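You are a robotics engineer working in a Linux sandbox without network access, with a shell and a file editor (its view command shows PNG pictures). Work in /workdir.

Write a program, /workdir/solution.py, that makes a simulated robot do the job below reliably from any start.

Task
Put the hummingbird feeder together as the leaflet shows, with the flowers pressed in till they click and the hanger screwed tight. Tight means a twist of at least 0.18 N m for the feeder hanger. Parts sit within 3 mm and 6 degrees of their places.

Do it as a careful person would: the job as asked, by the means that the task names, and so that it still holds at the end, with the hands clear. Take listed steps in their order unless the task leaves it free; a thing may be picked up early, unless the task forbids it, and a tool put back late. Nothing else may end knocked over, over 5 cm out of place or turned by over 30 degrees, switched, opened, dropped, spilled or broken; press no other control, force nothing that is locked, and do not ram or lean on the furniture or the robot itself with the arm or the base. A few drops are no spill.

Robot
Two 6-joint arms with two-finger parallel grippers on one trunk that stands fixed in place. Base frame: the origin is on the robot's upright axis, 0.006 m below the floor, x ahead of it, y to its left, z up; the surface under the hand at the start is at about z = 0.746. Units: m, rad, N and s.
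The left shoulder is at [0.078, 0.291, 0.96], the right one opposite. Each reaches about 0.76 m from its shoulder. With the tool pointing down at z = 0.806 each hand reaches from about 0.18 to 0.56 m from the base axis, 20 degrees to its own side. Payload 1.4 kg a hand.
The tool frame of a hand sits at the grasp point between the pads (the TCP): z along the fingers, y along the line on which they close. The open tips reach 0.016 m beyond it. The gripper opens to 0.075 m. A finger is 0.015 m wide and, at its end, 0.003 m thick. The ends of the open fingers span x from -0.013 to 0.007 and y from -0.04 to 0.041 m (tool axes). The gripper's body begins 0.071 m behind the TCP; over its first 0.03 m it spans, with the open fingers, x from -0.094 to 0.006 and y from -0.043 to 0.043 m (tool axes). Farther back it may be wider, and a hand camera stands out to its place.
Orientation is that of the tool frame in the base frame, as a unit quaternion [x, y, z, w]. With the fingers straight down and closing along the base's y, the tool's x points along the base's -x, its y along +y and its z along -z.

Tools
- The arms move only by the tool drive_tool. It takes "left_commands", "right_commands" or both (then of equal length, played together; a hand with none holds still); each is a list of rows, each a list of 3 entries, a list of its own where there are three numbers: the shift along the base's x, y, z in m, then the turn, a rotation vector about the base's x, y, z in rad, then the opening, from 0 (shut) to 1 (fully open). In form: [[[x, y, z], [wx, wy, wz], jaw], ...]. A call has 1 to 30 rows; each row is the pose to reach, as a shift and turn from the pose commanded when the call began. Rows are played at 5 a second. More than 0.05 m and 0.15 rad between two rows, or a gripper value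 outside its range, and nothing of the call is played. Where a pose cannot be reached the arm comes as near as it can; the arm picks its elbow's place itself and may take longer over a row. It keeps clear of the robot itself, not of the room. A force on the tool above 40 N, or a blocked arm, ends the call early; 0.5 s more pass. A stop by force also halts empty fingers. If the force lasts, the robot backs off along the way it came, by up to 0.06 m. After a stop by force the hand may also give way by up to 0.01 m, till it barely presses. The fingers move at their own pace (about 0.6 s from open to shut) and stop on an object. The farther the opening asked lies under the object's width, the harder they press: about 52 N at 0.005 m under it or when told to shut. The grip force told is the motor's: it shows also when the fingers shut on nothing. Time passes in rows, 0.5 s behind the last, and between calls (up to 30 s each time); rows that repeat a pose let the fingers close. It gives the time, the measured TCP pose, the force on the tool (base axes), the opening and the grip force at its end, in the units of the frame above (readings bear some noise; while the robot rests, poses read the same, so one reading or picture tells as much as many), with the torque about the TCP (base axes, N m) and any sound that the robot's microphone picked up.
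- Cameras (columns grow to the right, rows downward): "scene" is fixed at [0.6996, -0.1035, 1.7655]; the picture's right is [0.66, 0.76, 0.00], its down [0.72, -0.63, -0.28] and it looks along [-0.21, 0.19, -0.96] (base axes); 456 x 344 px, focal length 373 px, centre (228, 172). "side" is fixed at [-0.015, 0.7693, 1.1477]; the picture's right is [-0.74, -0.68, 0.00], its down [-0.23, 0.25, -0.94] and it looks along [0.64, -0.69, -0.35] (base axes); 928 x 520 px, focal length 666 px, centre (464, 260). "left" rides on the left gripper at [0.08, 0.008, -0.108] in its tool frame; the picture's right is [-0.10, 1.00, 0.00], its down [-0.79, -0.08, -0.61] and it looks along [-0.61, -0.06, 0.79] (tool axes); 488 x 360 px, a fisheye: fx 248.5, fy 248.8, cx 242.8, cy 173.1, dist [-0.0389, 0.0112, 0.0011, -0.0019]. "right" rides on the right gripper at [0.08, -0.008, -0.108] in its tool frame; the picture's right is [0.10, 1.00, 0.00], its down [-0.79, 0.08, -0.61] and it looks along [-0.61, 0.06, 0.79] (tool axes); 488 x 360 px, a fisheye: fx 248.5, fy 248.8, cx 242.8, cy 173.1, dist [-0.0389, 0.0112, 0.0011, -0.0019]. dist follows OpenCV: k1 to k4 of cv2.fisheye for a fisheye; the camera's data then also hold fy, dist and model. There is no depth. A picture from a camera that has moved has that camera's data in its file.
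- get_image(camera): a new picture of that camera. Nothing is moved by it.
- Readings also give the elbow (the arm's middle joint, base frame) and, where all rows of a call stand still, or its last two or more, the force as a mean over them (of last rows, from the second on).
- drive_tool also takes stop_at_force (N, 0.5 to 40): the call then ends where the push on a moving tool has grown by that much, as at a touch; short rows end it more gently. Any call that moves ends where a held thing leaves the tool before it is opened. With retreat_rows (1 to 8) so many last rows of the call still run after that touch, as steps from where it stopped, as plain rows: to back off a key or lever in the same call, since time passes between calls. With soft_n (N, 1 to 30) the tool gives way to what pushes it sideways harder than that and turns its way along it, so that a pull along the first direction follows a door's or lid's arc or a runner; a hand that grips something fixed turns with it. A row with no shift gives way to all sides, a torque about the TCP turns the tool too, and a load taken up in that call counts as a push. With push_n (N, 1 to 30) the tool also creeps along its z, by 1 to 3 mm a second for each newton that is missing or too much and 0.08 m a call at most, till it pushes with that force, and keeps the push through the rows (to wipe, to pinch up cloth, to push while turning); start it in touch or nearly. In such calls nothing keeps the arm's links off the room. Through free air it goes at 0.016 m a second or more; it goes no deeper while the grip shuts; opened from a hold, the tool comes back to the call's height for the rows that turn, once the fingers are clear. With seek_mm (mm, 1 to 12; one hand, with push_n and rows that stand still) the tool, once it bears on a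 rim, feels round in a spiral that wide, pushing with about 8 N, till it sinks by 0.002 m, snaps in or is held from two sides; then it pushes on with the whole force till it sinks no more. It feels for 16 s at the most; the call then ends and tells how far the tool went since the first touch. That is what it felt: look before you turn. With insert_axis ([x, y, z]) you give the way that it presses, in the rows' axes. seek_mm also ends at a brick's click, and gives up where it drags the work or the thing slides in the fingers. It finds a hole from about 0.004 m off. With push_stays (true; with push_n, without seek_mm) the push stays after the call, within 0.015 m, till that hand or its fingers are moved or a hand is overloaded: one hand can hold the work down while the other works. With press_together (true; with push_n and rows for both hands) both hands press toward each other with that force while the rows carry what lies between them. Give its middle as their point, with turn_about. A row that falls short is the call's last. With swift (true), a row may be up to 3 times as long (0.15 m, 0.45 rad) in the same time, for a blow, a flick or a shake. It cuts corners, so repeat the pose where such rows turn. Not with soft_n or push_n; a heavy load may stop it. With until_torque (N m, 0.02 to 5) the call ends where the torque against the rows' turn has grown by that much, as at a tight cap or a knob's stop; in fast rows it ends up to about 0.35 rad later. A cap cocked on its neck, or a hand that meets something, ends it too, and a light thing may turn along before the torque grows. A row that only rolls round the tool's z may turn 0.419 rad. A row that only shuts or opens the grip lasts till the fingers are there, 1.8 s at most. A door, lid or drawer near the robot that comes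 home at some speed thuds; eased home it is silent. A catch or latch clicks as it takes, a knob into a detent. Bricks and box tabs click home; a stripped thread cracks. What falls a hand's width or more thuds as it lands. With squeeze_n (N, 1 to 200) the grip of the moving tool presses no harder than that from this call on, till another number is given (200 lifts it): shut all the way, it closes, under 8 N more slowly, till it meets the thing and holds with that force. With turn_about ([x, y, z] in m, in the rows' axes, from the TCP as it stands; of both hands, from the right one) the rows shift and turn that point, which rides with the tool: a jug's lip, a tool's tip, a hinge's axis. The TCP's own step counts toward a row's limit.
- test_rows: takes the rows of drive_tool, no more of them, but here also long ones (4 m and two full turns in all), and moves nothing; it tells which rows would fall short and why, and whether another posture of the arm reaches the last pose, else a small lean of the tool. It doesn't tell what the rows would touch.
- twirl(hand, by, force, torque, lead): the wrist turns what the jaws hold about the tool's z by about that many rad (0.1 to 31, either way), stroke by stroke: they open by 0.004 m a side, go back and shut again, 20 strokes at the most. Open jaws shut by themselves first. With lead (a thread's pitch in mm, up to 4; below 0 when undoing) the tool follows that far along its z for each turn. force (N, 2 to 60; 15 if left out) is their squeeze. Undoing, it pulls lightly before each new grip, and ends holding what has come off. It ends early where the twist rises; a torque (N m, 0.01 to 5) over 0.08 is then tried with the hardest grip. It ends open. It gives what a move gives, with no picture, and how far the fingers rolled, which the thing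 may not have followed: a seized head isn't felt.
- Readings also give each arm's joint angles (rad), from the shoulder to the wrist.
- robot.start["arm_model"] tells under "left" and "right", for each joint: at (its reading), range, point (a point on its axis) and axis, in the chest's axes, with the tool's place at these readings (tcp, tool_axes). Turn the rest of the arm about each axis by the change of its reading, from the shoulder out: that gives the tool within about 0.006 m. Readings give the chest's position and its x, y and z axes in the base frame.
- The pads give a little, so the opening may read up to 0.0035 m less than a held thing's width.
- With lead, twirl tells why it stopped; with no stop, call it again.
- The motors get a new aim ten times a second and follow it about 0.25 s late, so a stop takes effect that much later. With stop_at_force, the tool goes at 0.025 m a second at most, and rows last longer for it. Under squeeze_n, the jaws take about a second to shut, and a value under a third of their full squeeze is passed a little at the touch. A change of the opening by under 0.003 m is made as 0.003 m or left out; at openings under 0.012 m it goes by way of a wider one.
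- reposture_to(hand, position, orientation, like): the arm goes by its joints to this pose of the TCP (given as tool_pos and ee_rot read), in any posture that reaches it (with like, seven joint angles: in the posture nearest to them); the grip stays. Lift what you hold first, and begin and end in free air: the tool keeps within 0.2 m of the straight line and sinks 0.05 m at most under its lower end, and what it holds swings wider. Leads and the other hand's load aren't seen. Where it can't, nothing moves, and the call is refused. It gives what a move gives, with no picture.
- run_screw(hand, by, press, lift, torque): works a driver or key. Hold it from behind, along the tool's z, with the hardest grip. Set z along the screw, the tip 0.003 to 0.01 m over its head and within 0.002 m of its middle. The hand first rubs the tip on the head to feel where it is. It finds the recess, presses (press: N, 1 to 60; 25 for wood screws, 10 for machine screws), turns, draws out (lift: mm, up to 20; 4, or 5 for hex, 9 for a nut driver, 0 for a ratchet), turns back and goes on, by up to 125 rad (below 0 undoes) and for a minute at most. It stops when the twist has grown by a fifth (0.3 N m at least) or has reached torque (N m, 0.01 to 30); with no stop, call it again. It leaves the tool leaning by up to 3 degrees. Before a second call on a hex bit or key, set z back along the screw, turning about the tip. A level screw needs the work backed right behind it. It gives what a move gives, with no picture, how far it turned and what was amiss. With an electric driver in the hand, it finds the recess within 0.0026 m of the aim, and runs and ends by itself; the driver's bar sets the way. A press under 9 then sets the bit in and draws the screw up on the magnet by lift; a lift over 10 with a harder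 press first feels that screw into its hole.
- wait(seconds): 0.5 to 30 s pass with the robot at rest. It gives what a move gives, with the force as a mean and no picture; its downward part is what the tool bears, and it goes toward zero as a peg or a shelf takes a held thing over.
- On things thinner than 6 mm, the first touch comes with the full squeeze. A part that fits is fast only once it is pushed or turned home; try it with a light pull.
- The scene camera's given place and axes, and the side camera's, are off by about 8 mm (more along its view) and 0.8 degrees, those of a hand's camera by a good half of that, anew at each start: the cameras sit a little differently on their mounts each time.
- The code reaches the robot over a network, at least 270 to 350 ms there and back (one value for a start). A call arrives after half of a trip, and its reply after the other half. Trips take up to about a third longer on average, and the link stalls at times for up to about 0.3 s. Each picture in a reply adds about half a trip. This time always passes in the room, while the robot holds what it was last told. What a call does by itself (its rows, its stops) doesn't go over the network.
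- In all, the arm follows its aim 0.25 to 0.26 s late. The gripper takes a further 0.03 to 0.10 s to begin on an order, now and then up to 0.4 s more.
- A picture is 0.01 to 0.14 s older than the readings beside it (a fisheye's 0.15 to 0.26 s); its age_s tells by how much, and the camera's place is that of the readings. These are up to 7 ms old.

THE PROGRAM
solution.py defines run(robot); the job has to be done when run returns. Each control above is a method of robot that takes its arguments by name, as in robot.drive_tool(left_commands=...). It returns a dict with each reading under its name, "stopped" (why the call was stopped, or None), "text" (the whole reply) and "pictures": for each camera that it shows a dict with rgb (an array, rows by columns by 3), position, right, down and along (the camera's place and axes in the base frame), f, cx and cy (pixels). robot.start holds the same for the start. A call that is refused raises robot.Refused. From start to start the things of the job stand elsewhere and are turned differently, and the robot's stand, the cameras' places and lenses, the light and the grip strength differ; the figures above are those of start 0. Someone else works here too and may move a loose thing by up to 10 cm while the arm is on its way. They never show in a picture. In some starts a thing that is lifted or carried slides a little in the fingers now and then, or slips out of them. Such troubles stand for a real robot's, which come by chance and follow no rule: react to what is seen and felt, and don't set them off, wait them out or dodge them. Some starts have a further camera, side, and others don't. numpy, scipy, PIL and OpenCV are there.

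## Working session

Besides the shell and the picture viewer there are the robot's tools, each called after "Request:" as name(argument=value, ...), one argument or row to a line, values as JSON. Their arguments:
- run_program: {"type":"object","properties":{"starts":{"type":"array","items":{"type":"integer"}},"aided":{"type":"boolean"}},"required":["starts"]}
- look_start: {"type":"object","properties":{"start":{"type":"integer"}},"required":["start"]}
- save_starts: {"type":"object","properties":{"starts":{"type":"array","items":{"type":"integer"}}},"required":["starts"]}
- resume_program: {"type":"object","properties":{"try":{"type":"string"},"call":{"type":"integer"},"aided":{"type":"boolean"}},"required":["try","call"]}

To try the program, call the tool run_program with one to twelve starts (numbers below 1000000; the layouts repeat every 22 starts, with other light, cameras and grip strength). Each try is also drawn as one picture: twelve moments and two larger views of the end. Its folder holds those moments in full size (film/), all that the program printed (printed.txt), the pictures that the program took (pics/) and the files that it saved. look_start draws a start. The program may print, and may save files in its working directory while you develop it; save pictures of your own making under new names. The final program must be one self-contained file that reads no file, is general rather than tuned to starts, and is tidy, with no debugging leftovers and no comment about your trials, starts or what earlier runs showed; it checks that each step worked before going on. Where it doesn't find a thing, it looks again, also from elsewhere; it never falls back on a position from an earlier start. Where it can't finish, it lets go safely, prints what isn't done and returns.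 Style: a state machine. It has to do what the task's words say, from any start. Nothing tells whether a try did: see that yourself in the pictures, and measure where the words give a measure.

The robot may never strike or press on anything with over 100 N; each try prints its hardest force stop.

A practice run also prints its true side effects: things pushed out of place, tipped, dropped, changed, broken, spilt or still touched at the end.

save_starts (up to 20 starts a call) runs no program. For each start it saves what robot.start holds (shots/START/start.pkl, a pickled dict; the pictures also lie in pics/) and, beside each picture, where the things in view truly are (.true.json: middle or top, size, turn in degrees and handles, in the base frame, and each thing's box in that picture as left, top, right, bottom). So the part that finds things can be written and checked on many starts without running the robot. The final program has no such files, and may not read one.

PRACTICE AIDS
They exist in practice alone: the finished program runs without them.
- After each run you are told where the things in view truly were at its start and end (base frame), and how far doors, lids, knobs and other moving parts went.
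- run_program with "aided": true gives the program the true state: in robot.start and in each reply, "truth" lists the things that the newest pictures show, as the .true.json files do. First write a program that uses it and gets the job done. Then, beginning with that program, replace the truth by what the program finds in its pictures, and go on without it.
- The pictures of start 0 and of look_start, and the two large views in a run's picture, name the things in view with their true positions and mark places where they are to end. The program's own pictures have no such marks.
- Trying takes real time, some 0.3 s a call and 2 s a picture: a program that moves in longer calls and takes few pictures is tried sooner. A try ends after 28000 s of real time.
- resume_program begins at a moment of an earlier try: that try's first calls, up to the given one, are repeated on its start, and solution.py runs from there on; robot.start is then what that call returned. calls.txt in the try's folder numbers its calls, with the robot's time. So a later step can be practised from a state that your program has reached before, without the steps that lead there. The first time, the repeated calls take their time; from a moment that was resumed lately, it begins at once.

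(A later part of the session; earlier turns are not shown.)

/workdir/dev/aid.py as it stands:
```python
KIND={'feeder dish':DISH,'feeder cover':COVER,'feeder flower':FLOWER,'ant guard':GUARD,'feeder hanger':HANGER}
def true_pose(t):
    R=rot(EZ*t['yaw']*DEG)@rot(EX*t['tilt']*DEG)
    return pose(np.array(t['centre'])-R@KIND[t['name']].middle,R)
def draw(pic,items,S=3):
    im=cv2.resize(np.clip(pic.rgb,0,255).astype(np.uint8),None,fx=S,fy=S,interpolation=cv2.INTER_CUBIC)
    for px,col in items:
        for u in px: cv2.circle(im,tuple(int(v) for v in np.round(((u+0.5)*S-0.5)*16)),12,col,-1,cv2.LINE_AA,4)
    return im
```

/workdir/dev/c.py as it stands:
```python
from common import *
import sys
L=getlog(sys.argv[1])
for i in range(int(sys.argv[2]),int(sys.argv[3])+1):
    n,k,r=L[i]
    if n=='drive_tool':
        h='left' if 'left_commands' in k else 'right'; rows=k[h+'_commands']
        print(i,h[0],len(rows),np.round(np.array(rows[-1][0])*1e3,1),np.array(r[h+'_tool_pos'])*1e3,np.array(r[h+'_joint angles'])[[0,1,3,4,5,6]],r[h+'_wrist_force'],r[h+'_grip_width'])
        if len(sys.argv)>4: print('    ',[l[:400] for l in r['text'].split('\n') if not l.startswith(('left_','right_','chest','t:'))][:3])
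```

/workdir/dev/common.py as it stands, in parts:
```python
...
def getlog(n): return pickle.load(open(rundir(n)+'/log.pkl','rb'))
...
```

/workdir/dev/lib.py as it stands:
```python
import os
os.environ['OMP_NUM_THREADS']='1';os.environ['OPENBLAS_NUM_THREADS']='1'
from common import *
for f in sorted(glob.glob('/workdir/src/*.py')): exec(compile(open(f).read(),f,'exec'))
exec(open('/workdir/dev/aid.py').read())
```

```bash
cd /workdir && cat src/a_geometry.py
```

```text
from collections import namedtuple
from copy import deepcopy
from enum import Enum
from functools import cached_property, lru_cache, partial
from itertools import islice, product

import cv2
import numpy as np
from scipy.spatial import ConvexHull
from scipy.spatial.transform import Rotation

# ---------------------------------------------------------------------------
# Poses (4 x 4 matrices, base frame unless the name says otherwise)
# ---------------------------------------------------------------------------
MM = 1e-3
DEG = np.pi / 180
EX, EY, EZ = np.eye(3)
HANDS = ("left", "right")
OTHER = {"left": "right", "right": "left"}
norm = np.linalg.norm


def unit(v):
    v = np.asarray(v, float)
    return v / np.maximum(np.sqrt((v * v).sum(-1, keepdims=True)), 1e-12)


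def cross(a, b):
    return a[..., [1, 2, 0]] * b[..., [2, 0, 1]] - a[..., [2, 0, 1]] * b[..., [1, 2, 0]]


def skew(v):
    return np.array([[0, -v[2], v[1]], [v[2], 0, -v[0]], [-v[1], v[0], 0]], float)


def rot(v):
    """Rotation matrix of a rotation vector."""
    angle = norm(v)
    if angle < 1e-12:
        return np.eye(3)
    k = skew(v) / angle
    return np.eye(3) + np.sin(angle) * k + (1 - np.cos(angle)) * k @ k


def rotvec(matrix):
    return Rotation.from_matrix(matrix[:3, :3]).as_rotvec()


def pose(position=(0, 0, 0), axes=None):
    out = np.eye(4)
    out[:3, 3] = position
    if axes is not None:
        out[:3, :3] = axes
    return out


def inv(t):
    return pose(-t[:3, :3].T @ t[:3, 3], t[:3, :3].T)


def apply(t, points):
    return np.asarray(points, float) @ t[:3, :3].T + t[:3, 3]


def moved(t, step):
    """The pose shifted by step[:3] and, if given, turned about its origin by step[3:]."""
    step = np.asarray(step, float)
    return pose(t[:3, 3] + step[:3], rot(step[3:]) @ t[:3, :3] if len(step) > 3 else t[:3, :3])


def step_to(a, b):
    """The step for which moved(a, step) is b."""
    return np.r_[b[:3, 3] - a[:3, 3], rotvec(b[:3, :3] @ a[:3, :3].T)]


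def turned(t, turn, centre):
    """The pose turned about a point."""
    r = rot(turn)
    return pose(centre - r @ centre, r) @ t


def turn_onto(a, b):
    """Shortest rotation vector that takes direction a to direction b."""
    a, b = unit(a), unit(b)
    axis = cross(a, b)
    if norm(axis) < 1e-9 and a @ b < 0:
        return np.pi * unit(cross(a, EX if abs(a[0]) < 0.9 else EY))
    return unit(axis) * np.arctan2(norm(axis), a @ b)


def angle_between(a, b):
    return norm(turn_onto(a, b))


def tilt_of(t):
    return np.arccos(np.clip(t[2, 2], -1, 1))


def wrap(angle, period=2 * np.pi):
    return (angle + period / 2) % period - period / 2


@lru_cache(maxsize=4096)
def tool_axes(yaw, pitch, roll=0.0):
    """Fingers down, tipped forward by pitch (the camera goes under), heading along yaw."""
    return rot(EZ * yaw) @ rot(-EY * pitch) @ np.diag([-1.0, 1.0, -1.0]) @ rot(EZ * roll)


# ---------------------------------------------------------------------------
# Arm kinematics
# ---------------------------------------------------------------------------
class Kinematics:
    """Forward and closed-form inverse kinematics of one arm."""

    USED = [0, 1, 3, 4, 5, 6]
    ZERO = np.array([0, 0, np.pi / 2, 0, np.pi / 2, 0])    # upper arm up, the rest straight ahead

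    def __init__(self, start, hand):
        model = start["arm_model"][hand]
        chest = np.array(start["chest position"], float)
        self.range = np.array(model["range"])[self.USED]
        self.zero = np.array(model["at"])[self.USED]
        self.points = np.array(model["point"])[self.USED] + chest
        self.axes = unit(np.array(model["axis"])[self.USED])
        axes = Rotation.from_matrix(np.array(model["tool_axes"]).T).as_matrix()
        self.tool = pose(np.array(model["tcp"]) + chest, axes)
        tool, points, axes = self.chain(self.ZERO)
        self.zero, self.points, self.axes = self.ZERO, points, np.round(axes)
        self.tool = pose(tool[:3, 3], np.round(tool[:3, :3]))
        self.base = points[0]
        self.wrist = apply(inv(self.tool), [points[4, 0], points[3, 1], points[3, 2]])

    def chain(self, q):
        """The tool's pose, and a point on and the direction of each joint's axis."""
        r, t = np.eye(3), np.zeros(3)
        points, axes = np.empty((6, 3)), np.empty((6, 3))
        for i in range(6):
            points[i], axes[i] = r @ self.points[i] + t, r @ self.axes[i]
            r = r @ rot(self.axes[i] * (q[i] - self.zero[i]))
            t = points[i] - r @ self.points[i]
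        return pose(t, r) @ self.tool, points, axes

    def jacobian(self, q):
        tool, points, axes = self.chain(q)
        return np.vstack([cross(axes, tool[:3, 3] - points).T, axes.T])

    def solve(self, tools, offsets=0.0):
        """Joint angles for (..., 4, 4) tool poses, and the least room (rad) to any limit."""
        p = self.points
        x, z = tools[..., :3, 0], tools[..., :3, 2]
        wrist = tools[..., :3, 3] + tools[..., :3, :3] @ self.wrist - [p[0, 0], p[0, 1], p[1, 2]]
        yaw = np.arctan2(wrist[..., 1], wrist[..., 0])
        ahead = np.stack([np.cos(yaw), np.sin(yaw), 0 * yaw], -1)
        aside = np.stack([-np.sin(yaw), np.cos(yaw), 0 * yaw], -1)
        pitch = np.arctan2(-z[..., 2], (z * ahead).sum(-1))
        swing = np.arcsin(np.clip((z * aside).sum(-1), -1, 1))
        under = -ahead * np.sin(pitch)[..., None] - EZ * np.cos(pitch)[..., None]
        roll = np.arctan2((cross(under, x) * z).sum(-1), (under * x).sum(-1))
        link = p[4, 0] - p[3, 0]
        r = np.hypot(wrist[..., 0], wrist[..., 1]) - (p[1, 0] - p[0, 0]) - link * np.cos(pitch)
        h = wrist[..., 2] + link * np.sin(pitch)
        upper, fore, span = norm(p[2] - p[1]), norm(p[3] - p[2]), np.hypot(r, h)
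        bend = np.arccos(np.clip((span**2 - upper**2 - fore**2) / (2 * upper * fore), -1, 1))
        lean = np.arctan2(r, h) - np.arctan2(fore * np.sin(bend), upper + fore * np.cos(bend))
        elbow = bend - np.arctan2(p[3, 0] - p[2, 0], p[3, 2] - p[2, 2])
        q = np.stack([yaw, lean, elbow, pitch - lean - elbow, swing, roll], -1)
        q = q * self.axes.sum(1) + self.ZERO - offsets
        room = np.minimum(q - self.range[:, 0], self.range[:, 1] - q).min(-1)
        return q, np.minimum(room, bend - 0.2 - 10 * np.maximum(span - upper - fore, 0))

    def bearing(self, point):
        return np.arctan2(point[1] - self.base[1], point[0] - self.base[0])

    def distance(self, point):
        return norm(np.asarray(point)[..., :2] - self.base[:2], axis=-1)
```

```bash
cd /workdir/dev && python3 c.py 030_start64 56 67 1; python3 - <<'E'
from lib import *
import glob,collections
C=collections.Counter()
for d in sorted(glob.glob('/workdir/runs/030_*'))+sorted(glob.glob('/workdir/runs/023_*')):
    run=d.split('/')[-1]
    try: L=getlog(run)
    except Exception as e: print(run,e); continue
    for i,(n,k,r) in enumerate(L):
        if n=='drive_tool':
            for l in r['text'].split('\n'):
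                if not l.startswith(('left_','right_','chest','t:')) and 'joints allow' not in l and 'heard' not in l:
                    import re
                    key=re.sub(r'[-0-9.]+','#',l)[:200]
                    if C[key]<3: print(run,i,l[:400])
                    C[key]+=1
print(C)
print([k for k in L[5][2].keys()])
E
```

```text
56 l 10 [-228.    25.3    5.1] [152.3 536.3 888.8] [-1.169 -0.079  2.258  0.702  1.623  0.031] [0.3, 0.6, 0.5] 0.075
     ["left joints allow a turn about the tool's z of: [2.269, -2.094]"]
58 l 8 [  68.1 -119.7   97.3] [218.9 417.9 984.8] [-0.616 -0.469  2.164  1.073  1.597 -0.003] [0.4, -0.2, -0.7] 0.075
     ["left joints allow a turn about the tool's z of: [2.269, -2.269]"]
60 r 12 [  30.5  263.6 -104.5] [ 244.5 -156.   882.9] [ 0.663 -0.168  2.361  0.668  1.583  0.044] [0.5, 0.2, 0.2] 0.075
     ["right joints allow a turn about the tool's z of: [2.094, -2.269]"]
62 r 15 [-118.6 -214.8   67.9] [ 185.1 -353.6  941.9] [-0.37  -0.525  2.346  1.155  1.599  0.002] [0.9, -0.4, -0.4] 0.075
     ["right hand out of reach, approached as far as the arm can: row 10 (row 10: the arm would meet the robot's body; short by 0.008 m and 0.035 rad)", "right joints allow a turn about the tool's z of: [1.745, -1.745]"]
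64 r 9 [ 48.7 -83.3 -87.5] [ 232.8 -437.1  856. ] [-0.661  0.086  2.25   0.794  1.539 -0.168] [-0.2, 0.9, 0.3] 0.075
     ["right joints allow a turn about the tool's z of: [2.443, -1.92]"]
67 r 22 [536.5 233.2 -33.3] [ 710.3 -290.7  816.7] [ 0.012  1.405  0.3    0.766  1.447 -0.469] [0.3, 0.3, 0.5] 0.0649
     ['right hand out of reach, approached as far as the arm can: row 18 (row 18: the arm is stretched; short by 0.035 m and 0.07 rad)', "right joints allow a turn about the tool's z of: [0.0, -1.571]"]
030_start64 62 right hand out of reach, approached as far as the arm can: row 10 (row 10: the arm would meet the robot's body; short by 0.008 m and 0.035 rad)
030_start64 67 right hand out of reach, approached as far as the arm can: row 18 (row 18: the arm is stretched; short by 0.035 m and 0.07 rad)
030_start64 86 right hand out of reach, approached as far as the arm can: row 8 (row 8: the arm is stretched; short by 0.008 m and 0.035 rad)
023_start23 57 stopped in row 7 (left hand): the held thing left the tool; the commanded pose is now the measured one
023_start23 284 stopped in row 5 (right hand): the held thing left the tool; the commanded pose is now the measured one
023_start23 324 stopped in row 11 (right hand): the held thing left the tool; the commanded pose is now the measured one
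023_start26 245 stopped in row 4 (left hand): the held thing left the tool; the commanded pose is now the measured one
023_start35 65 stopped in row 5 (left hand): the held thing left the tool; the commanded pose is now the measured one
Counter({'stopped in row # (left hand): the held thing left the tool; the commanded pose is now the measured one': 3, 'right hand out of reach, approached as far as the arm can: row # (row #: the arm is stretched; short by # m and # rad)': 2, 'stopped in row # (right hand): the held thing left the tool; the commanded pose is now the measured one': 2, "right hand out of reach, approached as far as the arm can: row # (row #: the arm would meet the robot's body; short by # m and # rad)": 1})
['stopped', 'text', 't', 'left_tool_pos', 'left_ee_rot', 'left_wrist_force', 'left_mean force', 'left_moment', 'left_grip_width', 'left_grasp_force', 'left_joint angles', 'left_elbow', 'right_tool_pos', 'right_ee_rot', 'right_wrist_force', 'right_mean force', 'right_moment', 'right_grip_width', 'right_grasp_force', 'right_joint angles', 'right_elbow', "left joints allow a turn about the tool's z of", 'chest position', 'chest axes', 'truth', 'pictures']
```

```bash
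cd /workdir && cat src/e_world.py src/f_relief.py
```

```text
# ---------------------------------------------------------------------------
# What is known about the arms, the cameras and the parts (one Kalman filter)
# ---------------------------------------------------------------------------
PLATFORM = Hull(box((-75, 172), (-442, 442), (795, 863)))       # the arms stand on it


def lever(offset):
    """Carries a step (shift, turn) from one point to another that lies at the offset."""
    out = np.eye(6)
    out[:3, 3:] = -skew(offset)
    return out


def spread_of(shift, turn, axes=np.eye(3)):
    """Covariance of a step from deviations in mm and degrees along the given axes."""
    both = np.kron(np.eye(2), axes) * np.r_[np.multiply(shift, MM), np.multiply(turn, DEG)]
    return both @ both.T


def slack_of(shape, sight):
    """How far a fit may be off; most along the line of sight, where only the shape's size tells."""
    depth = 0.6 * norm(sight) / shape.extent * min(1, 0.03 / shape.extent)
    return spread_of(shape.slack + EZ * depth, [shape.slack * MM / shape.extent / DEG] * 3, rot(turn_onto(EZ, sight)))


def hidden_by(solids, eye, points):
    """Which points lie behind any of the solids, given as (change into their frame, hulls, margin)."""
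    hidden = np.zeros(len(points), bool)
    for into, hulls, margin in solids:
        a, b = apply(into, eye), apply(into, points)
        for hull in hulls:
            hidden |= hull.hides(a, b, margin)
    return hidden


def spins(shape, at, count):
    """Poses turned evenly about the shape's axis, till its look repeats."""
    if not shape.fold:
        return [at]
    return [at @ pose(axes=rot(EZ * wrap(2 * np.pi * i / count) / shape.fold)) for i in range(count)]


class Arm:
    """One arm's readings, and the model of how its true pose differs from them."""

    # Joint offsets, base shift and lean, sag, play in the joints, camera mount, and
    # steps of the tool that grow as the elbow straightens beyond each of the knees.
    MEAN = np.r_[0, 8, 8, 0, 0, 0,   0, 0, -2, 0, -21,   0.5, 0, 8,   [0] * 30] * 1e-3
    PLAY = np.array([1.2, 0.6, 0.7, 1.5, 2.0, 2.5]) * 1e-3
    KNEES = np.array([0.95, 0.77, 0.62])
    DEVIATION = np.r_[12, 15, 15, 50, 50, 50,   10, 4, 4, 4, 12,   0.5, 1, 5,   PLAY * 1e3,
                      5, 4, 5, 6, 6, 6,   np.kron([0.2, 1, 0.7], [12, 45, 15, 70, 25, 100])] * 1e-3
    OFFSET, BASE, SAG, LOOSE, MOUNT, STRETCH = (
        slice(a, b) for a, b in ((0, 6), (6, 11), (11, 14), (14, 20), (20, 26), (26, 44)))

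    def __init__(self, name, start, index):
        self.name, self.index = name, index
        self.kinematics = Kinematics(start, name)
        self.side = np.sign(self.kinematics.base[1])
        self.errors = self.MEAN.copy()
        self.joints, self.backlash = np.array(start[name + "_joint angles"])[Kinematics.USED], 0.0
        self.read(start)
        self.given_mount = inv(self.reading) @ Picture(name, start["pictures"][name]).given

    def read(self, reply):
        """Takes in new readings and returns how far each joint has turned."""
        name = self.name
        self.reading = pose(reply[name + "_tool_pos"], Rotation.from_quat(reply[name + "_ee_rot"]).as_matrix())
        self.width = reply[name + "_grip_width"]
        self.force = np.array(reply.get(name + "_mean force", reply[name + "_wrist_force"]))
        self.moment = np.array(reply[name + "_moment"])
        turn = np.array(reply[name + "_joint angles"])[Kinematics.USED] - self.joints
        self.joints = self.joints + turn
        self.backlash = np.clip(self.backlash - turn[0], -0.002, 0.002)
        return turn

    @property
    def mount(self):
        return moved(self.given_mount, self.errors[self.MOUNT])

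    @property
    def stand(self):
        """The error in the place of the arm's base."""
        base = self.errors[self.BASE]
        return moved(turned(np.eye(4), np.r_[base[3:], 0], self.kinematics.base), base[:3])

    def model(self, reading, joints):
        """The true tool pose for these readings, and its change with each error term."""
        tool, points, axes = self.kinematics.chain(joints)
        weights = [(1, 15, points[1:3].mean(0)), (2, 10, points[2:4].mean(0)), (3, 4.5, points[4]),
                   (4, 4, apply(tool, [-0.044, 0, -0.16])), (5, 7, apply(tool, [-0.04, 0, -0.09]))]
        load = sum(-w * cross(axes, at - points)[:, 2] * (np.arange(6) <= j) for j, w, at in weights)
        sag = load[:, None] * np.array([[0, 1, 0, 0, 0, 0], [0, 0, 1, 0, 0, 0], [0, 0, 0, 1, 1, 1]]).T
        hang = np.tanh(load / 0.05) * [0, 0, 0, 0.0022, 0.0017, 0.003] + self.backlash * np.eye(6)[0]
        e = self.errors
        true_joints = joints + e[self.OFFSET] + sag @ e[self.SAG] + e[self.LOOSE] + hang
        true = self.stand @ self.kinematics.chain(true_joints)[0] @ inv(tool) @ reading
        by_joint = self.kinematics.jacobian(true_joints)
        by_base = lever(true[:3, 3] - self.kinematics.base)[:, :5]
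        by_stretch = np.kron(np.maximum(self.KNEES - joints[2], 0), np.kron(np.eye(2), rot(axes[0] * joints[0])))
        return (moved(true, by_stretch @ e[self.STRETCH]),
                np.hstack([by_joint, by_base, by_joint @ sag, by_joint, np.zeros((6, 6)), by_stretch]))

    @property
    def tool(self):
        return self.model(self.reading, self.joints)[0]

    def reading_for(self, tool):
        """The reading at which the tool truly has this pose."""
        reading = tool @ inv(self.tool) @ self.reading
        for _ in range(3):
            reading = tool @ inv(self.model(reading, self.kinematics.solve(reading)[0])[0]) @ reading
        return reading

    def joints_for(self, tool):
        return self.kinematics.solve(self.reading_for(tool))[0]

    def posture(self, tools):
        """Rough joint readings for true tool poses, and the least room to any limit."""
        return self.kinematics.solve(inv(self.stand) @ tools, self.errors[self.OFFSET])

    def keeps_apart(self, tool):
        """Whether the arm would stay clear of the trunk and of the other, parked arm."""
        wrist, parked = apply(tool, self.kinematics.wrist), self.kinematics.base * [1, -1, 1] + EX * 0.17
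        return self.kinematics.bearing(wrist) * self.side > -68 * DEG and norm((wrist - parked)[:2]) > 0.19

    @lru_cache(maxsize=8)
    def links(self, joints):
        """Solids round the upper arm, the forearm, the wrist link and its motor."""
        tool, p, axes = self.kinematics.chain(joints + self.errors[self.OFFSET])
        p, wrist = apply(self.stand, p), apply(self.stand @ tool, self.kinematics.wrist)
        motor = wrist + 1.9 * (p[4] - wrist)
        return [Hull(bar(*link)) for link in ((p[1], p[2], 48), (p[2], p[3], 45), (p[3], wrist, 42), (wrist, motor, 34))]


class Part:
    """A thing; its pose is relative to its holder: the table (None), an arm or another part."""

    def __init__(self, shape, at, index):
        self.shape, self.local, self.index = shape, at, index
        self.holder = None
        self.spin_known = False
        self.proof = 0.0             # the greatest share of its whole outline that a picture has borne out
        self.done = False            # it is home on the feeder
        self.clicked = False
        self.presses = 0
        self.failures = []           # the tool poses with which the work on it has gone wrong

    def rides_on(self, holder):
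        return self.holder is holder or (isinstance(self.holder, Part) and self.holder.rides_on(holder))


class World:
    """Estimates the arms' and cameras' errors, the table's height and the parts' poses."""

    def __init__(self, start):
        self.covariance = np.zeros((0, 0))
        self.arms = {hand: Arm(hand, start, self.grow(Arm.DEVIATION)) for hand in HANDS}
        self.stands = {name: (np.zeros(6), self.grow([0.012] * 3 + [0.012] * 3))
                       for name in start["pictures"] if name not in HANDS}
        self.table, self.table_index = 0.74, self.grow([0.012])
        self.parts = []
        self.slots = [self.grow([0] * 6) for _ in range(18)]
        self.fallen = set()          # kinds of part that may have come to lie in any way

    def grow(self, deviations):
        count = len(self.covariance)
        self.covariance = np.pad(self.covariance, (0, len(deviations)))
        self.covariance[count:, count:] = np.diag(np.square(deviations))
        return np.arange(count, len(self.covariance))

    def blank(self, rows=6):
        return np.zeros((rows, len(self.covariance)))

    def read(self, reply):
        for arm in self.arms.values():
            keep, index = np.exp(-np.abs(arm.read(reply)) / 0.05 - 0.1), arm.index[Arm.LOOSE]
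            arm.errors[Arm.LOOSE] *= keep
            self.covariance[index] *= keep[:, None]
            self.covariance[:, index] *= keep
            self.covariance[index, index] += (1 - keep**2) * Arm.PLAY**2

    def frame(self, thing):
        """The pose of an arm's tool or of a part, and its change with the filter's state."""
        change = self.blank()
        if thing is None:
            return np.eye(4), change
        if isinstance(thing, Arm):
            at, change[:, thing.index] = thing.model(thing.reading, thing.joints)
            return at, change
        return self.carried(thing.holder, thing.local, thing.index)

    def carried(self, holder, local, index):
        base, change = self.frame(holder)
        change = lever(base[:3, :3] @ local[:3, 3]) @ change
        change[:, index] += np.kron(np.eye(2), base[:3, :3])
        return base @ local, change

    def pose(self, thing):
        return self.frame(thing)[0]

    def middle(self, part):
        return apply(self.pose(part), part.shape.middle)

    def aim(self, picture):
        """Gives the picture its camera's true pose; returns that pose's change with the state."""
        if picture.name in self.arms:
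            arm = self.arms[picture.name]
            picture.pose, change = self.carried(arm, arm.mount, arm.index[Arm.MOUNT])
        else:
            error, index = self.stands[picture.name]
            picture.pose, change = moved(picture.given, error), self.blank()
            change[:, index] = np.eye(6)
        return change

    def learn(self, rows, information, pull):
        """Kalman update from evidence, in information form, about rows @ state."""
        shared = self.covariance @ rows.T
        gain = shared @ np.linalg.inv(np.eye(len(rows)) + information @ rows @ shared)
        step = gain @ pull
        self.covariance -= gain @ information @ shared.T
        self.covariance = (self.covariance + self.covariance.T) / 2
        self.table += step[self.table_index[0]]
        for arm in self.arms.values():
            arm.errors += step[arm.index]
        for error, index in self.stands.values():
            error += step[index]
        for part in self.parts:
            part.local = moved(part.local, step[part.index])

    def assume(self, rows, misses, deviations):
        weights = 1 / np.square(deviations)
        self.learn(np.atleast_2d(rows), np.diag(weights), weights * misses)

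    def reset(self, part, holder, local, spread):
        """Forgets all about a part's pose and starts again from this one."""
        part.holder, part.local = holder, local
        self.covariance[part.index] = 0
        self.covariance[:, part.index] = 0
        self.covariance[np.ix_(part.index, part.index)] = spread

    def loosen(self, part, spread):
        """Allows for an unknown step (base axes, about its middle) of the part on its holder."""
        into = (np.kron(np.eye(2), self.pose(part.holder)[:3, :3].T)
                @ lever(self.pose(part)[:3, 3] - self.middle(part)))
        self.covariance[np.ix_(part.index, part.index)] += into @ spread @ into.T

    def all(self, shape):
        return [part for part in self.parts if part.shape is shape]

    def one(self, shape):
        return next(iter(self.all(shape)), None)

    def missing(self):
        return [shape for shape in COUNTS if len(self.all(shape)) < COUNTS[shape]]

    def unfinished(self):
        """The shapes that are not all home yet, in the leaflet's order."""
        return [shape for shape in SEATS if sum(part.done for part in self.all(shape)) < COUNTS[shape]]

    def forget_spins(self, holder):
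        """Allows for a part, and all that rides on it, having turned by any angle."""
        for part in self.parts:
            part.spin_known &= not (part is holder or part.rides_on(holder))

    def add(self, shape):
        free = [slot for slot in self.slots if all(slot is not part.index for part in self.parts)]
        self.parts.append(Part(shape, np.eye(4), free[0] if free else self.grow([0] * 6)))
        return self.parts[-1]

    def remove(self, lost):
        self.parts = [part for part in self.parts if part is not lost and not part.rides_on(lost)]

    def reach(self, places):
        """How far places are from the nearer arm."""
        return np.min([arm.kinematics.distance(places) for arm in self.arms.values()], 0)

    def seats(self, shape):
        """The free places on the feeder for this kind of part: (holder, point in the holder's frame)."""
        dish, cover = self.one(DISH), self.one(COVER)
        if shape is FLOWER:
            seats = [(cover, port + EZ * SEATS[shape]) for port in PORTS] if cover and cover.done else []
        else:
            seats = [(dish, EZ * SEATS[shape])] if dish else []
        return [(holder, point) for holder, point in seats
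                if not any(part.holder is holder and norm(part.local[:3, 3] - point) < 0.02 for part in self.all(shape))]

    def put_in(self, part, seat, doubt):
        """Starts again from a seat on the feeder, with a height that is known to so many mm."""
        self.reset(part, seat[0], pose(seat[1]), spread_of([0.5, 0.5, doubt], [doubt, doubt, 10]))
        part.spin_known = False

    def bench(self):
        """The bench's frame: at the rack, with x along it and y away from the robot."""
        at = self.pose(self.one(RACK))
        away = np.arctan2(at[1, 3], at[0, 3])
        heading = away + wrap(np.arctan2(at[1, 1], at[0, 1]) - away, np.pi)
        return pose(at[:3, 3], rot(EZ * (heading - np.pi / 2)))

    def on_bench(self, places, inset):
        bench = self.bench()
        local = (places[..., :2] - bench[:2, 3]) @ bench[:2, :2]
        return ((local > BENCH_TOP[0] + inset) & (local < BENCH_TOP[1] - inset)).all(-1)

    def table_places(self):
        """A grid of places within reach and well inside the bench's edges."""
        places = np.mgrid[-0.2:0.8:0.01, -1:1:0.01].reshape(2, -1).T
        return places[self.on_bench(places, 0.1) & (self.reach(places) < 0.65)]

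    def walls(self):
        """A point on each wall and the way into it; without the rack, the robot keeps to its own width."""
        if self.all(RACK):
            return [(apply(self.bench(), EX * WALL), self.bench()[:3, 0])]
        return [(side * EY * PLATFORM.corners[:, 1].max(), side * EY) for side in (1, -1)]

    def put_down(self, part, at, doubt):
        """Starts again from a pose that is known to so many mm."""
        self.reset(part, None, at, spread_of([doubt] * 3, [10] * 3))
        part.spin_known = part.shape in (RACK, LEAFLET) or (part.shape is HANGER and tilt_of(at) > 1)
        if self.rests(part):
            self.settle(part)
        else:
            self.assume(self.frame(part)[1][2], 0.0, [6 * MM])

    def rests(self, part):
        """Whether the part lies on the table alone, and leans on nothing else."""
        at, shape = self.pose(part), part.shape
        doubt = np.sqrt(self.covariance[self.table_index[0], self.table_index[0]])
        return (apply(at, shape.points)[:, 2].min() < self.table + 5 * MM + 2 * doubt
                and abs(shape.rest_near(at) - tilt_of(at)) < (4 if shape is COVER else 6) * DEG)

    def settle(self, part):
        """Uses that the part rests on the table."""
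        for _ in range(2):
            at, change = self.frame(part)
            tilt = part.shape.rest_near(at)
            up = EZ * np.cos(tilt) + unit(at[2, :3] * [part.shape is not HANGER, 1, 0]) * np.sin(tilt)
            rows, misses = change[3:5], turn_onto(at[:3, :3] @ up, EZ)[:2]
            if np.sin(tilt) > 0.1 and part.shape is not HANGER:      # free to roll
                hinge = unit(cross(EZ, at[:3, 2]))[None, :2]
                rows, misses = hinge @ rows, hinge @ misses
            self.assume(rows, misses, np.full(len(rows), 0.015 if np.sin(tilt) > 0.1 else 0.001))
            at, change = self.frame(part)
            change[2, self.table_index] -= 1
            self.assume(change[2], self.table - (part.shape.points @ up).min() - at[2, 3], [0.3 * MM])

    def attach(self, part, holder):
        """From now on the part moves with this holder."""
        at, change = self.frame(part)
        base, base_change = self.frame(holder)
        transfer = np.eye(len(self.covariance))
        transfer[part.index] = (np.kron(np.eye(2), base[:3, :3].T)
                                @ (change - lever(at[:3, 3] - base[:3, 3]) @ base_change))
        self.covariance = transfer @ self.covariance @ transfer.T
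        part.holder, part.local = holder, inv(base) @ at

    def solids(self, without):
        return [(inv(self.pose(part)), part.shape.screens, 0.5 * MM) for part in self.parts if part not in without]

    def screen(self, picture, subjects):
        """A test of which points the robot and the other things hide from the camera."""
        solids = self.solids(subjects) + [(np.eye(4), [PLATFORM], 0)]
        for arm in self.arms.values():
            own, into = arm.name == picture.name, inv(arm.tool)
            if arm not in subjects:
                held = any(part.holder is arm for part in self.parts if part in subjects)
                gripper = gripper_at(arm.width + (6 * MM if held else 0))
                solids.append((into, gripper.hulls[:-2] if own else gripper.hulls, (1 if own else 2) * MM))
            if not own:
                solids.append((np.eye(4), arm.links(tuple(arm.joints.round(2))), 0))
        return partial(hidden_by, solids, picture.pose[:3, 3])

    def relative(self, picture, thing, middle):
        """A thing's pose, and how its place before the camera changes with the state."""
        camera = self.aim(picture)
        at, change = self.frame(thing)
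        middle = apply(at, middle)
        return at, lever(middle - at[:3, 3]) @ change - lever(middle - picture.pose[:3, 3]) @ camera

    def match(self, picture, part, extra=0.0):
        """Fits a part to the picture, without learning from it yet."""
        shape = part.shape
        at, rows = self.relative(picture, part, shape.middle)
        spread = rows @ self.covariance @ rows.T + 0.3 * slack_of(shape, (at - picture.pose)[:3, 3]) + extra
        hidden = self.screen(picture, [part])
        count = 1 if part.spin_known else {DISH: 12, COVER: 8}.get(shape, 4)
        return Fit.best([Fit(picture, shape, at, spread, hidden) for at in spins(shape, at, count)], 4)

    def accept(self, part, fit):
        part.local, part.proof = inv(self.pose(part.holder)) @ fit.start, max(part.proof, fit.proof)
        _, rows = self.relative(fit.picture, part, part.shape.middle)
        slack = slack_of(part.shape, (fit.pose - fit.picture.pose)[:3, 3])
        trust = np.linalg.inv(np.eye(6) + fit.information @ slack)
        self.learn(rows, trust @ fit.information, trust @ fit.pull)
        self.aim(fit.picture)
        if not part.spin_known:
            part.spin_known = len(fit.trace) > 35 and fit.share > 0.5 and fit.picture.name in HANDS
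            self.loosen(part, spread_of([0] * 3, [0, 0, 3 if part.spin_known else 8], self.pose(part)[:3, :3]))

    def see_fingers(self, picture):
        """Finds the camera's place on the gripper from the outline of the fingers."""
        arm = self.arms[picture.name]
        at, rows = self.relative(picture, arm, Gripper.middle)
        fit = Fit(picture, gripper_at(arm.width), at, rows @ self.covariance @ rows.T, self.screen(picture, [arm]))
        if fit.finish().support > 0.6 and fit.surprise < 30:
            self.learn(rows, fit.information, fit.pull)

    def size(self, picture, part):
        """The part's radius in pixels."""
        return part.shape.radius / norm(self.middle(part) - picture.pose[:3, 3]) * picture.focal[0]

    def follow_flowers(self, picture, cover):
        """Turns the cover to where the picture shows the flowers that hide its ports."""
        angles, at = wrap(np.arange(180) * 2 * DEG), self.pose(cover)
        flowers = [part for part in self.parts if part.holder is cover]
        if not flowers or unit((picture.pose - at)[:3, 3])[2] < 0.4:
            return
        heads = sum(np.abs(wrap(angles - np.arctan2(*flower.local[1::-1, 3]))) < 14 * DEG for flower in flowers)
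        ring = apply(at, circle(45, 19, len(angles)))
        px = picture.pixels(ring)
        seen = picture.shows(px) & ~self.screen(picture, flowers)(ring)
        yellow = seen * (2 * sample(picture.mask[YELLOW], px) - 1)
        worth = np.array([yellow @ np.roll(heads, i) for i in range(len(angles))]) - 2 * np.abs(angles)
        misses = np.array([(yellow < 0) @ np.roll(heads, i) for i in range(len(angles))])
        near = (worth - 1e3 * (np.abs(angles) > 36 * DEG)).argmax()
        best = worth.argmax() if misses[near] > misses[worth.argmax()] + 8 else near
        if worth[best] > 7 and misses[0] > misses[best] + 3:
            cover.local = cover.local @ pose(axes=rot(EZ * angles[best]))
            self.loosen(cover, spread_of([0] * 3, [0, 0, 3]))

    def see_in_turn(self, picture, parts):
        fits = {}
        for part in parts:
            fit = self.match(picture, part)
            if part.shape is FLOWER and part.spin_known and fit.share > 0.5 and fit.support < 0.65:
                part.spin_known = False
                fit = self.match(picture, part)
            if fit.good:
                self.accept(part, fit)
            if fit.good and part.shape is COVER:
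                self.follow_flowers(picture, part)
            fits[part] = fit
        return fits

    def agreement(self, picture, parts):
        """How well the picture would bear the parts out, if they were fitted in this order."""
        trial, parts = deepcopy((self, parts), {id(shape): shape for shape in COUNTS})
        return sum(fit.support**2 for fit in trial.see_in_turn(picture, parts).values() if fit.good)

    def see(self, picture):
        """Learns from every part that the picture shows where it is expected; returns the fits."""
        parts = sorted((part for part in self.parts if self.size(picture, part) > 7),
                       key=lambda part: -self.size(picture, part))
        turn = self.aim(picture)[3:]
        if parts and np.trace(turn @ self.covariance @ turn.T) > (1 * DEG)**2:
            # The first fit sets the camera's aim, so that one leads with which the others agree best.
            orders = [[lead] + [part for part in parts if part is not lead] for lead in parts[:5]]
            parts = max(orders, key=partial(self.agreement, picture))
        return self.see_in_turn(picture, parts)


# ---------------------------------------------------------------------------
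# Free room over the table
# ---------------------------------------------------------------------------
class Relief:
    """Height map of all that is in the way; every outline has a sloping margin."""

    CELL, CORNER, CELLS, SLOPE = 2 * MM, np.array([-0.6, -1.2]), (900, 1200), 6

    def __init__(self, world, margin, *without):
        self.table, self.margin = world.table, margin
        self.heights = np.full(self.CELLS, world.table, np.float32)
        for point, inward in world.walls():
            xs, ys = (np.float32((self.CORNER[i] + np.arange(self.CELLS[i]) * self.CELL - point[i]) * inward[i])
                      for i in (0, 1))
            np.maximum(self.heights, 100 * (xs[:, None] + ys + 0.022 + margin) + world.table, out=self.heights)
        self.add(PLATFORM.corners, slope=100)
        for arm in world.arms.values():
            self.add(circle(55, 1000, 12, arm.kinematics.base / MM))
        for part in world.parts:
            if part not in without and not any(map(part.rides_on, [*without, *world.arms.values()])):
                for corners in part.shape.solids:
                    self.add(apply(world.pose(part), corners), 40 if part.shape is LEAFLET else self.SLOPE)

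    def cell(self, xy):
        return np.clip(np.rint((xy - self.CORNER) / self.CELL).astype(int), 0, np.array(self.CELLS) - 1)

    def add(self, corners, slope=SLOPE):
        """Adds a convex solid and all that lies under it."""
        hull = Hull(np.vstack([corners, corners * [1, 1, 0]]))
        roofs, walls = hull.planes[hull.planes[:, 2] > 0.3], hull.planes[np.abs(hull.planes[:, 2]) < 1e-4]
        top = corners[:, 2].max()
        wide = self.margin + max(top - self.table, 0) / slope
        low, high = self.cell(corners[:, :2].min(0) - wide), self.cell(corners[:, :2].max(0) + wide) + 1
        xy = np.moveaxis(np.mgrid[low[0]:high[0], low[1]:high[1]], 0, -1) * self.CELL + self.CORNER
        roof = (-(xy @ roofs[:, :2].T + roofs[:, 3] - self.margin) / roofs[:, 2]).min(-1, initial=top)
        outside = np.maximum((xy @ walls[:, :2].T + walls[:, 3]).max(-1) - self.margin, 0)
        patch = self.heights[low[0]:high[0], low[1]:high[1]]
        patch[:] = np.maximum(patch, roof - slope * outside)

    def room(self, places):
        """How far each place is from the nearest thing."""
        cells = self.cell(places)
        free = (self.heights < self.table + 1 * MM).astype(np.uint8)
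        return cv2.distanceTransform(free, cv2.DIST_L2, 5)[cells[:, 0], cells[:, 1]] * self.CELL

    def clearance(self, poses, points):
        """The least height of the points over the relief, for each of (N, 4, 4) poses."""
        points = points @ poses[:, :3, :3].transpose(0, 2, 1) + poses[:, None, :3, 3]
        cells = self.cell(points[..., :2])
        return (points[..., 2] - self.heights[cells[..., 0], cells[..., 1]]).min(1)
```

```bash
cd /workdir && cat src/f_scout.py
```

```text
# ---------------------------------------------------------------------------
# Finding things that are not where they are expected
# ---------------------------------------------------------------------------
Patch = namedtuple("Patch", "place radius level")      # level: height of the surface that it lies on
LEANS = {COVER: (10, 22, 36, 50), GUARD: range(15, 180, 21), HANGER: range(10, 150, 16), FLOWER: range(20, 170, 24)}


class Scout:
    """Compares a picture with the world: drops what has gone and adds what is new."""

    def __init__(self, world, picture):
        self.world, self.picture = world, picture
        self.fits = world.see(picture)

    def support(self, part):
        fit = self.fits.get(part)
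        return fit.support if fit and fit.good else 0.0

    def hides(self, part):
        """Whether too little of the part's place shows to tell if it is there."""
        return not self.support(part) and (part not in self.fits or self.fits[part].share < 0.6)

    def silhouette(self, part, colour):
        """The pixels that the part has in this colour."""
        picture, shape, at = self.picture, part.shape, self.world.pose(part)
        image = np.zeros(picture.size[::-1], np.uint8)
        for _, corners in (piece for piece in shape.lit + shape.shaded if piece[0] == colour):
            px = picture.pixels(apply(at, corners))
            if picture.shows(px).any():
                cv2.fillConvexPoly(image, cv2.convexHull(np.rint(px).astype(np.int32)), 1)
        for _, corners, radius in (wire for wire in shape.wires if wire[0] == colour):
            points = apply(at, along(corners, radius)[0])
            px = np.rint(picture.pixels(points)).astype(int)
            widths = 2 * radius / norm(points - picture.pose[:3, 3], axis=1) * picture.focal[0]
            for i in np.flatnonzero(picture.shows(px)):
                cv2.line(image, px[i - 1].tolist(), px[i].tolist(), 1, int(min(widths[i], 50)) + 1)
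        return image

    def gone(self, part):
        """Whether the part's place is in plain view and lacks its colour."""
        shape, picture = part.shape, self.picture
        if shape in FIXTURES or self.support(part) or not (part.holder is None or self.support(part.holder)):
            return False
        trace = Trace(picture, shape, self.world.pose(part), self.world.screen(picture, [part]))
        inside = self.silhouette(part, shape.colour)
        return trace.share > 0.9 and (picture.mask[shape.colour] & (grown(inside, 2) > 0)).sum() < 0.15 * inside.sum()

    def level_under(self, px):
        """The height of the cover's or the rack's top, if it lies behind this pixel, or else the table's."""
        for part in self.world.all(COVER) + self.world.all(RACK):
            at, top = self.world.pose(part), part.shape.hulls[0]
            height = top.corners[:, 2].max()
            point = apply(inv(at), self.picture.on_level(px, at[2, 3] + height + 10 * MM))
            if not isinstance(part.holder, Arm) and top.distance(np.r_[point[:2], height - MM]) < 0:
                return at[2, 3] + height
        return self.world.table

    def patches(self, shape, doubted=()):
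        """Patches of about the shape's colour and size that no known part explains, largest first."""
        world, picture = self.world, self.picture
        known = sum((self.silhouette(part, shape.colour) for part in world.parts if part not in doubted),
                    np.zeros(picture.size[::-1], np.uint8))
        mask = picture.mask[shape.colour] & (grown(known, 3 if picture.name in HANDS else 2) == 0)
        labels = cv2.connectedComponents(grown(mask.astype(np.uint8), 2 if shape is DISH else 1))[1][mask]
        all_px, hidden, found = np.argwhere(mask)[:, ::-1], world.screen(picture, doubted), []
        for label in np.flatnonzero(np.bincount(labels) >= 8):
            px = all_px[labels == label]
            level = self.level_under(px.mean(0)) if shape.extent < 0.05 else world.table
            points = picture.on_level(px, level + shape.anchor[2])
            area = ((points - picture.pose[:3, 3])**2).sum() / picture.focal[0]**2
            centre, radius = cv2.minEnclosingCircle(points[:, :2].astype(np.float32))
            place = np.r_[centre, points[0, 2]]
            near = (world.on_bench(place, 0) if world.all(RACK) and shape is not RACK
                    else world.reach(place) < {LEAFLET: 1.2, RACK: 0.7}.get(shape, 0.85))
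            if (near and 0.2 < area / shape.area < 8 and radius < 2 * shape.extent + 0.04
                    and hidden(points[::len(px) // 8]).mean() < 0.6):
                found.append((area, Patch(place, radius, level)))
        return [patch for _, patch in sorted(found, key=lambda entry: -entry[0])]

    def guesses(self, shape, patch):
        """Poses in which the shape may lie on the patch, for each of its resting tilts."""
        for tilt in shape.rests:
            if shape is LEAFLET:
                headings = np.arctan2(patch.place[1], patch.place[0]) + np.arange(-160, -19, 7) * DEG
                yield [shape.resting(patch.place - rot(EZ * heading) @ shape.anchor, patch.level, 0, heading)
                       for heading in headings]
            elif np.sin(tilt) > 0.1:
                headings = np.arange(0, 360, 15 if shape is HANGER else 30) * DEG
                yield [at for heading in headings for at in
                       spins(shape, shape.resting(patch.place, patch.level, tilt, heading), 2 if shape is FLOWER else 1)]
            else:
                yield spins(shape, shape.resting(patch.place, patch.level, tilt), 24 if shape is RACK else 4)

    def leanings(self, shape, patch, doubted):
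        """Poses in which the shape would lean on other things, on the line of sight to the patch."""
        relief, sight = Relief(self.world, 0, *doubted), self.picture.pose[:3, 3] - patch.place
        places = patch.place + np.arange(-0.03, 0.07, 0.002)[:, None] * sight / sight[2]
        if relief.room(places[places[:, 2] < patch.place[2] + 0.03, :2]).min() > shape.extent:
            return
        for tilt in np.multiply(LEANS[shape], DEG):
            count = int((22 if shape is HANGER else 14) * np.sin(tilt)) + 4
            for heading in np.arange(count) * 2 * np.pi / count:
                axes = rot(EZ * heading) @ rot(EX * tilt)
                poses = np.array([pose(place - axes @ shape.middle, axes) for place in places])
                yield from spins(shape, poses[(relief.clearance(poses, shape.points[::3]) > -2 * MM).argmax()], 2)

    def identify(self, shape, patch, doubted):
        """The best fit of the shape to the patch."""
        world, picture = self.world, self.picture
        rows = world.relative(picture, None, patch.place)[1]
        rows[2, world.table_index] += 1
        doubt = 5 + 0.4 * min(abs(patch.radius - shape.extent), patch.radius) / MM
        spread = rows @ world.covariance @ rows.T + spread_of([doubt, doubt, 1], [0.5, 0.5, 3 + 0.2 / shape.extent])
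        hidden = world.screen(picture, doubted)

        def best(poses, count, extra=0.0):
            spin = [0, 0, 10 * (shape is FLOWER)]
            return Fit.best([Fit(picture, shape, at, spread + extra + spread_of([0] * 3, spin, at[:3, :3]), hidden)
                             for at in poses], count)

        fit = max((best(poses, 3) for poses in self.guesses(shape, patch)), key=lambda fit: fit.merit)
        if shape in world.fallen and picture.name in HANDS and fit.merit < 0.8:
            poses = list(self.leanings(shape, patch, doubted))
            if poses:
                wide = spread_of([3, 3, 5], [7, 7, 7])
                leaning = best(spins(shape, best(poses, 8, wide).pose, 8), 4, wide)
                fit = leaning if leaning.support > 0.62 and leaning.merit > fit.merit + 0.06 else fit
        return self.right_way_up(fit) if shape is GUARD else fit

    def right_way_up(self, fit):
        """The ant guard's fit with its hollow face towards the camera, unless that face is not seen."""
        turned_over = turned(fit.pose, fit.pose[:3, 0] * np.pi, apply(fit.pose, GUARD.middle))
        sight = self.picture.pose[:3, 3] - fit.pose[:3, 3]
        flat, hollow = (Fit(self.picture, GUARD, at, fit.spread, fit.hidden).finish()
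                        for at in sorted((fit.pose, turned_over), key=lambda at: at[:3, 2] @ sight))
        return hollow if hollow.support > 0.7 * flat.support else flat

    def adopt(self, fit, doubted):
        """Takes a fit into the world, unless a known part explains that place as well."""
        world, shape = self.world, fit.shape
        middle = apply(fit.pose, shape.middle)
        rivals = [part for part in doubted if (part.shape is shape and COUNTS[shape] == 1)
                  or (part.shape.colour == shape.colour and norm(world.middle(part) - middle) < 18 * MM)]
        if any((self.support(rival) and self.fits[rival].merit > fit.merit - 0.07)
               or (shape in FIXTURES and rival.proof > fit.proof) for rival in rivals):
            return
        part = next((rival for rival in rivals if rival.shape is shape), None) or world.add(shape)
        for rival in set(rivals) - {part}:
            world.remove(rival)
        turn = np.arctan2(*(fit.pose[:3, 1::-1].T @ world.pose(part)[:3, 0])) if shape is DISH else 0
        world.forget_spins(part)
        world.put_down(part, fit.pose @ pose(axes=rot(EZ * (turn - wrap(turn, np.pi / 2)))), 20)
        self.fits[part] = world.match(self.picture, part)
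        if self.fits[part].good:
            world.accept(part, self.fits[part])

    def discover(self, shapes):
        """Looks for these shapes of one colour and size, till no patch yields another."""
        world = self.world
        tried = []
        for _ in range(12):
            doubted = [part for part in world.parts if part.shape in shapes and part.holder is None
                       and (part in self.fits or shapes != [HANGER, FLOWER]) and self.support(part) < 0.68]
            doubted += [part for part in world.parts if any(part.rides_on(other) for other in doubted)]
            wanted = [shape for shape in shapes
                      if (FLOWER in world.unfinished() if shape is FLOWER else set(world.all(shape)) <= set(doubted))]
            patches = [patch for patch in (self.patches(wanted[-1], doubted) if wanted else [])
                       if all(norm(patch.place - place) > 4 * MM for place in tried) and self.resolves(wanted[-1], patch)]
            if not patches:
                return
            tried.append(patches[0].place)
            fit = max((self.identify(shape, patches[0], doubted) for shape in wanted), key=lambda fit: fit.support)
            if fit.good and fit.support > (0.65 if fit.shape is RACK else 0.56) and fit.trace.share > 0.55:
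                self.adopt(fit, doubted)

    def resolves(self, shape, patch):
        """Whether the shape would be large enough in the picture to be told by its outline."""
        return shape.radius / norm(patch.place - self.picture.pose[:3, 3]) * self.picture.focal[0] > (
            9 if self.picture.name in HANDS else 15)

    def try_seats(self, shape):
        """Looks for this kind of part in its free places on the feeder."""
        world = self.world
        for seat in world.seats(shape):
            px = self.picture.pixels(apply(world.pose(seat[0]), seat[1] + shape.anchor))
            flowery = shape is FLOWER and self.picture.shows(px) and sample(self.picture.mask[YELLOW], px) > 0.5
            if (flowery or shape in world.missing()) and self.picture.name in HANDS:
                part = world.add(shape)
                world.put_in(part, seat, 2)
                fit = self.fits[part] = world.match(self.picture, part)
                if fit.good and fit.support > 0.6 and fit.share > 0.5 and world.size(self.picture, part) > 9:
                    world.accept(part, fit)
                else:
                    world.remove(part)

    def update(self):
        world = self.world
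        for part in [part for part in world.parts if part.shape is not DISH and self.gone(part)]:
            world.remove(part)
        for guard in (part for part in world.all(GUARD) if part.holder is None and self.support(part)):
            at = self.right_way_up(self.fits[guard]).pose
            if at[:3, 2] @ world.pose(guard)[:3, 2] < 0 and BRIGHT in self.fits[guard].trace.colours:
                world.put_down(guard, at, 2)
        for shape in SEATS:
            self.try_seats(shape)
        for shapes in ([LEAFLET], [RACK], [COVER], [DISH], [GUARD], [HANGER, FLOWER]):
            if not any(part.shape in FIXTURES and part.proof > 0.68 for part in world.all(shapes[0])):
                self.discover(shapes)
        return self

    def clues(self):
        """Places where the picture shows the colour of something missing."""
        colours = {shape.colour for shape in self.world.missing()}
        return [patch.place for shape in (COVER, GUARD, FLOWER) if shape.colour in colours
                for patch in self.patches(shape)]
```

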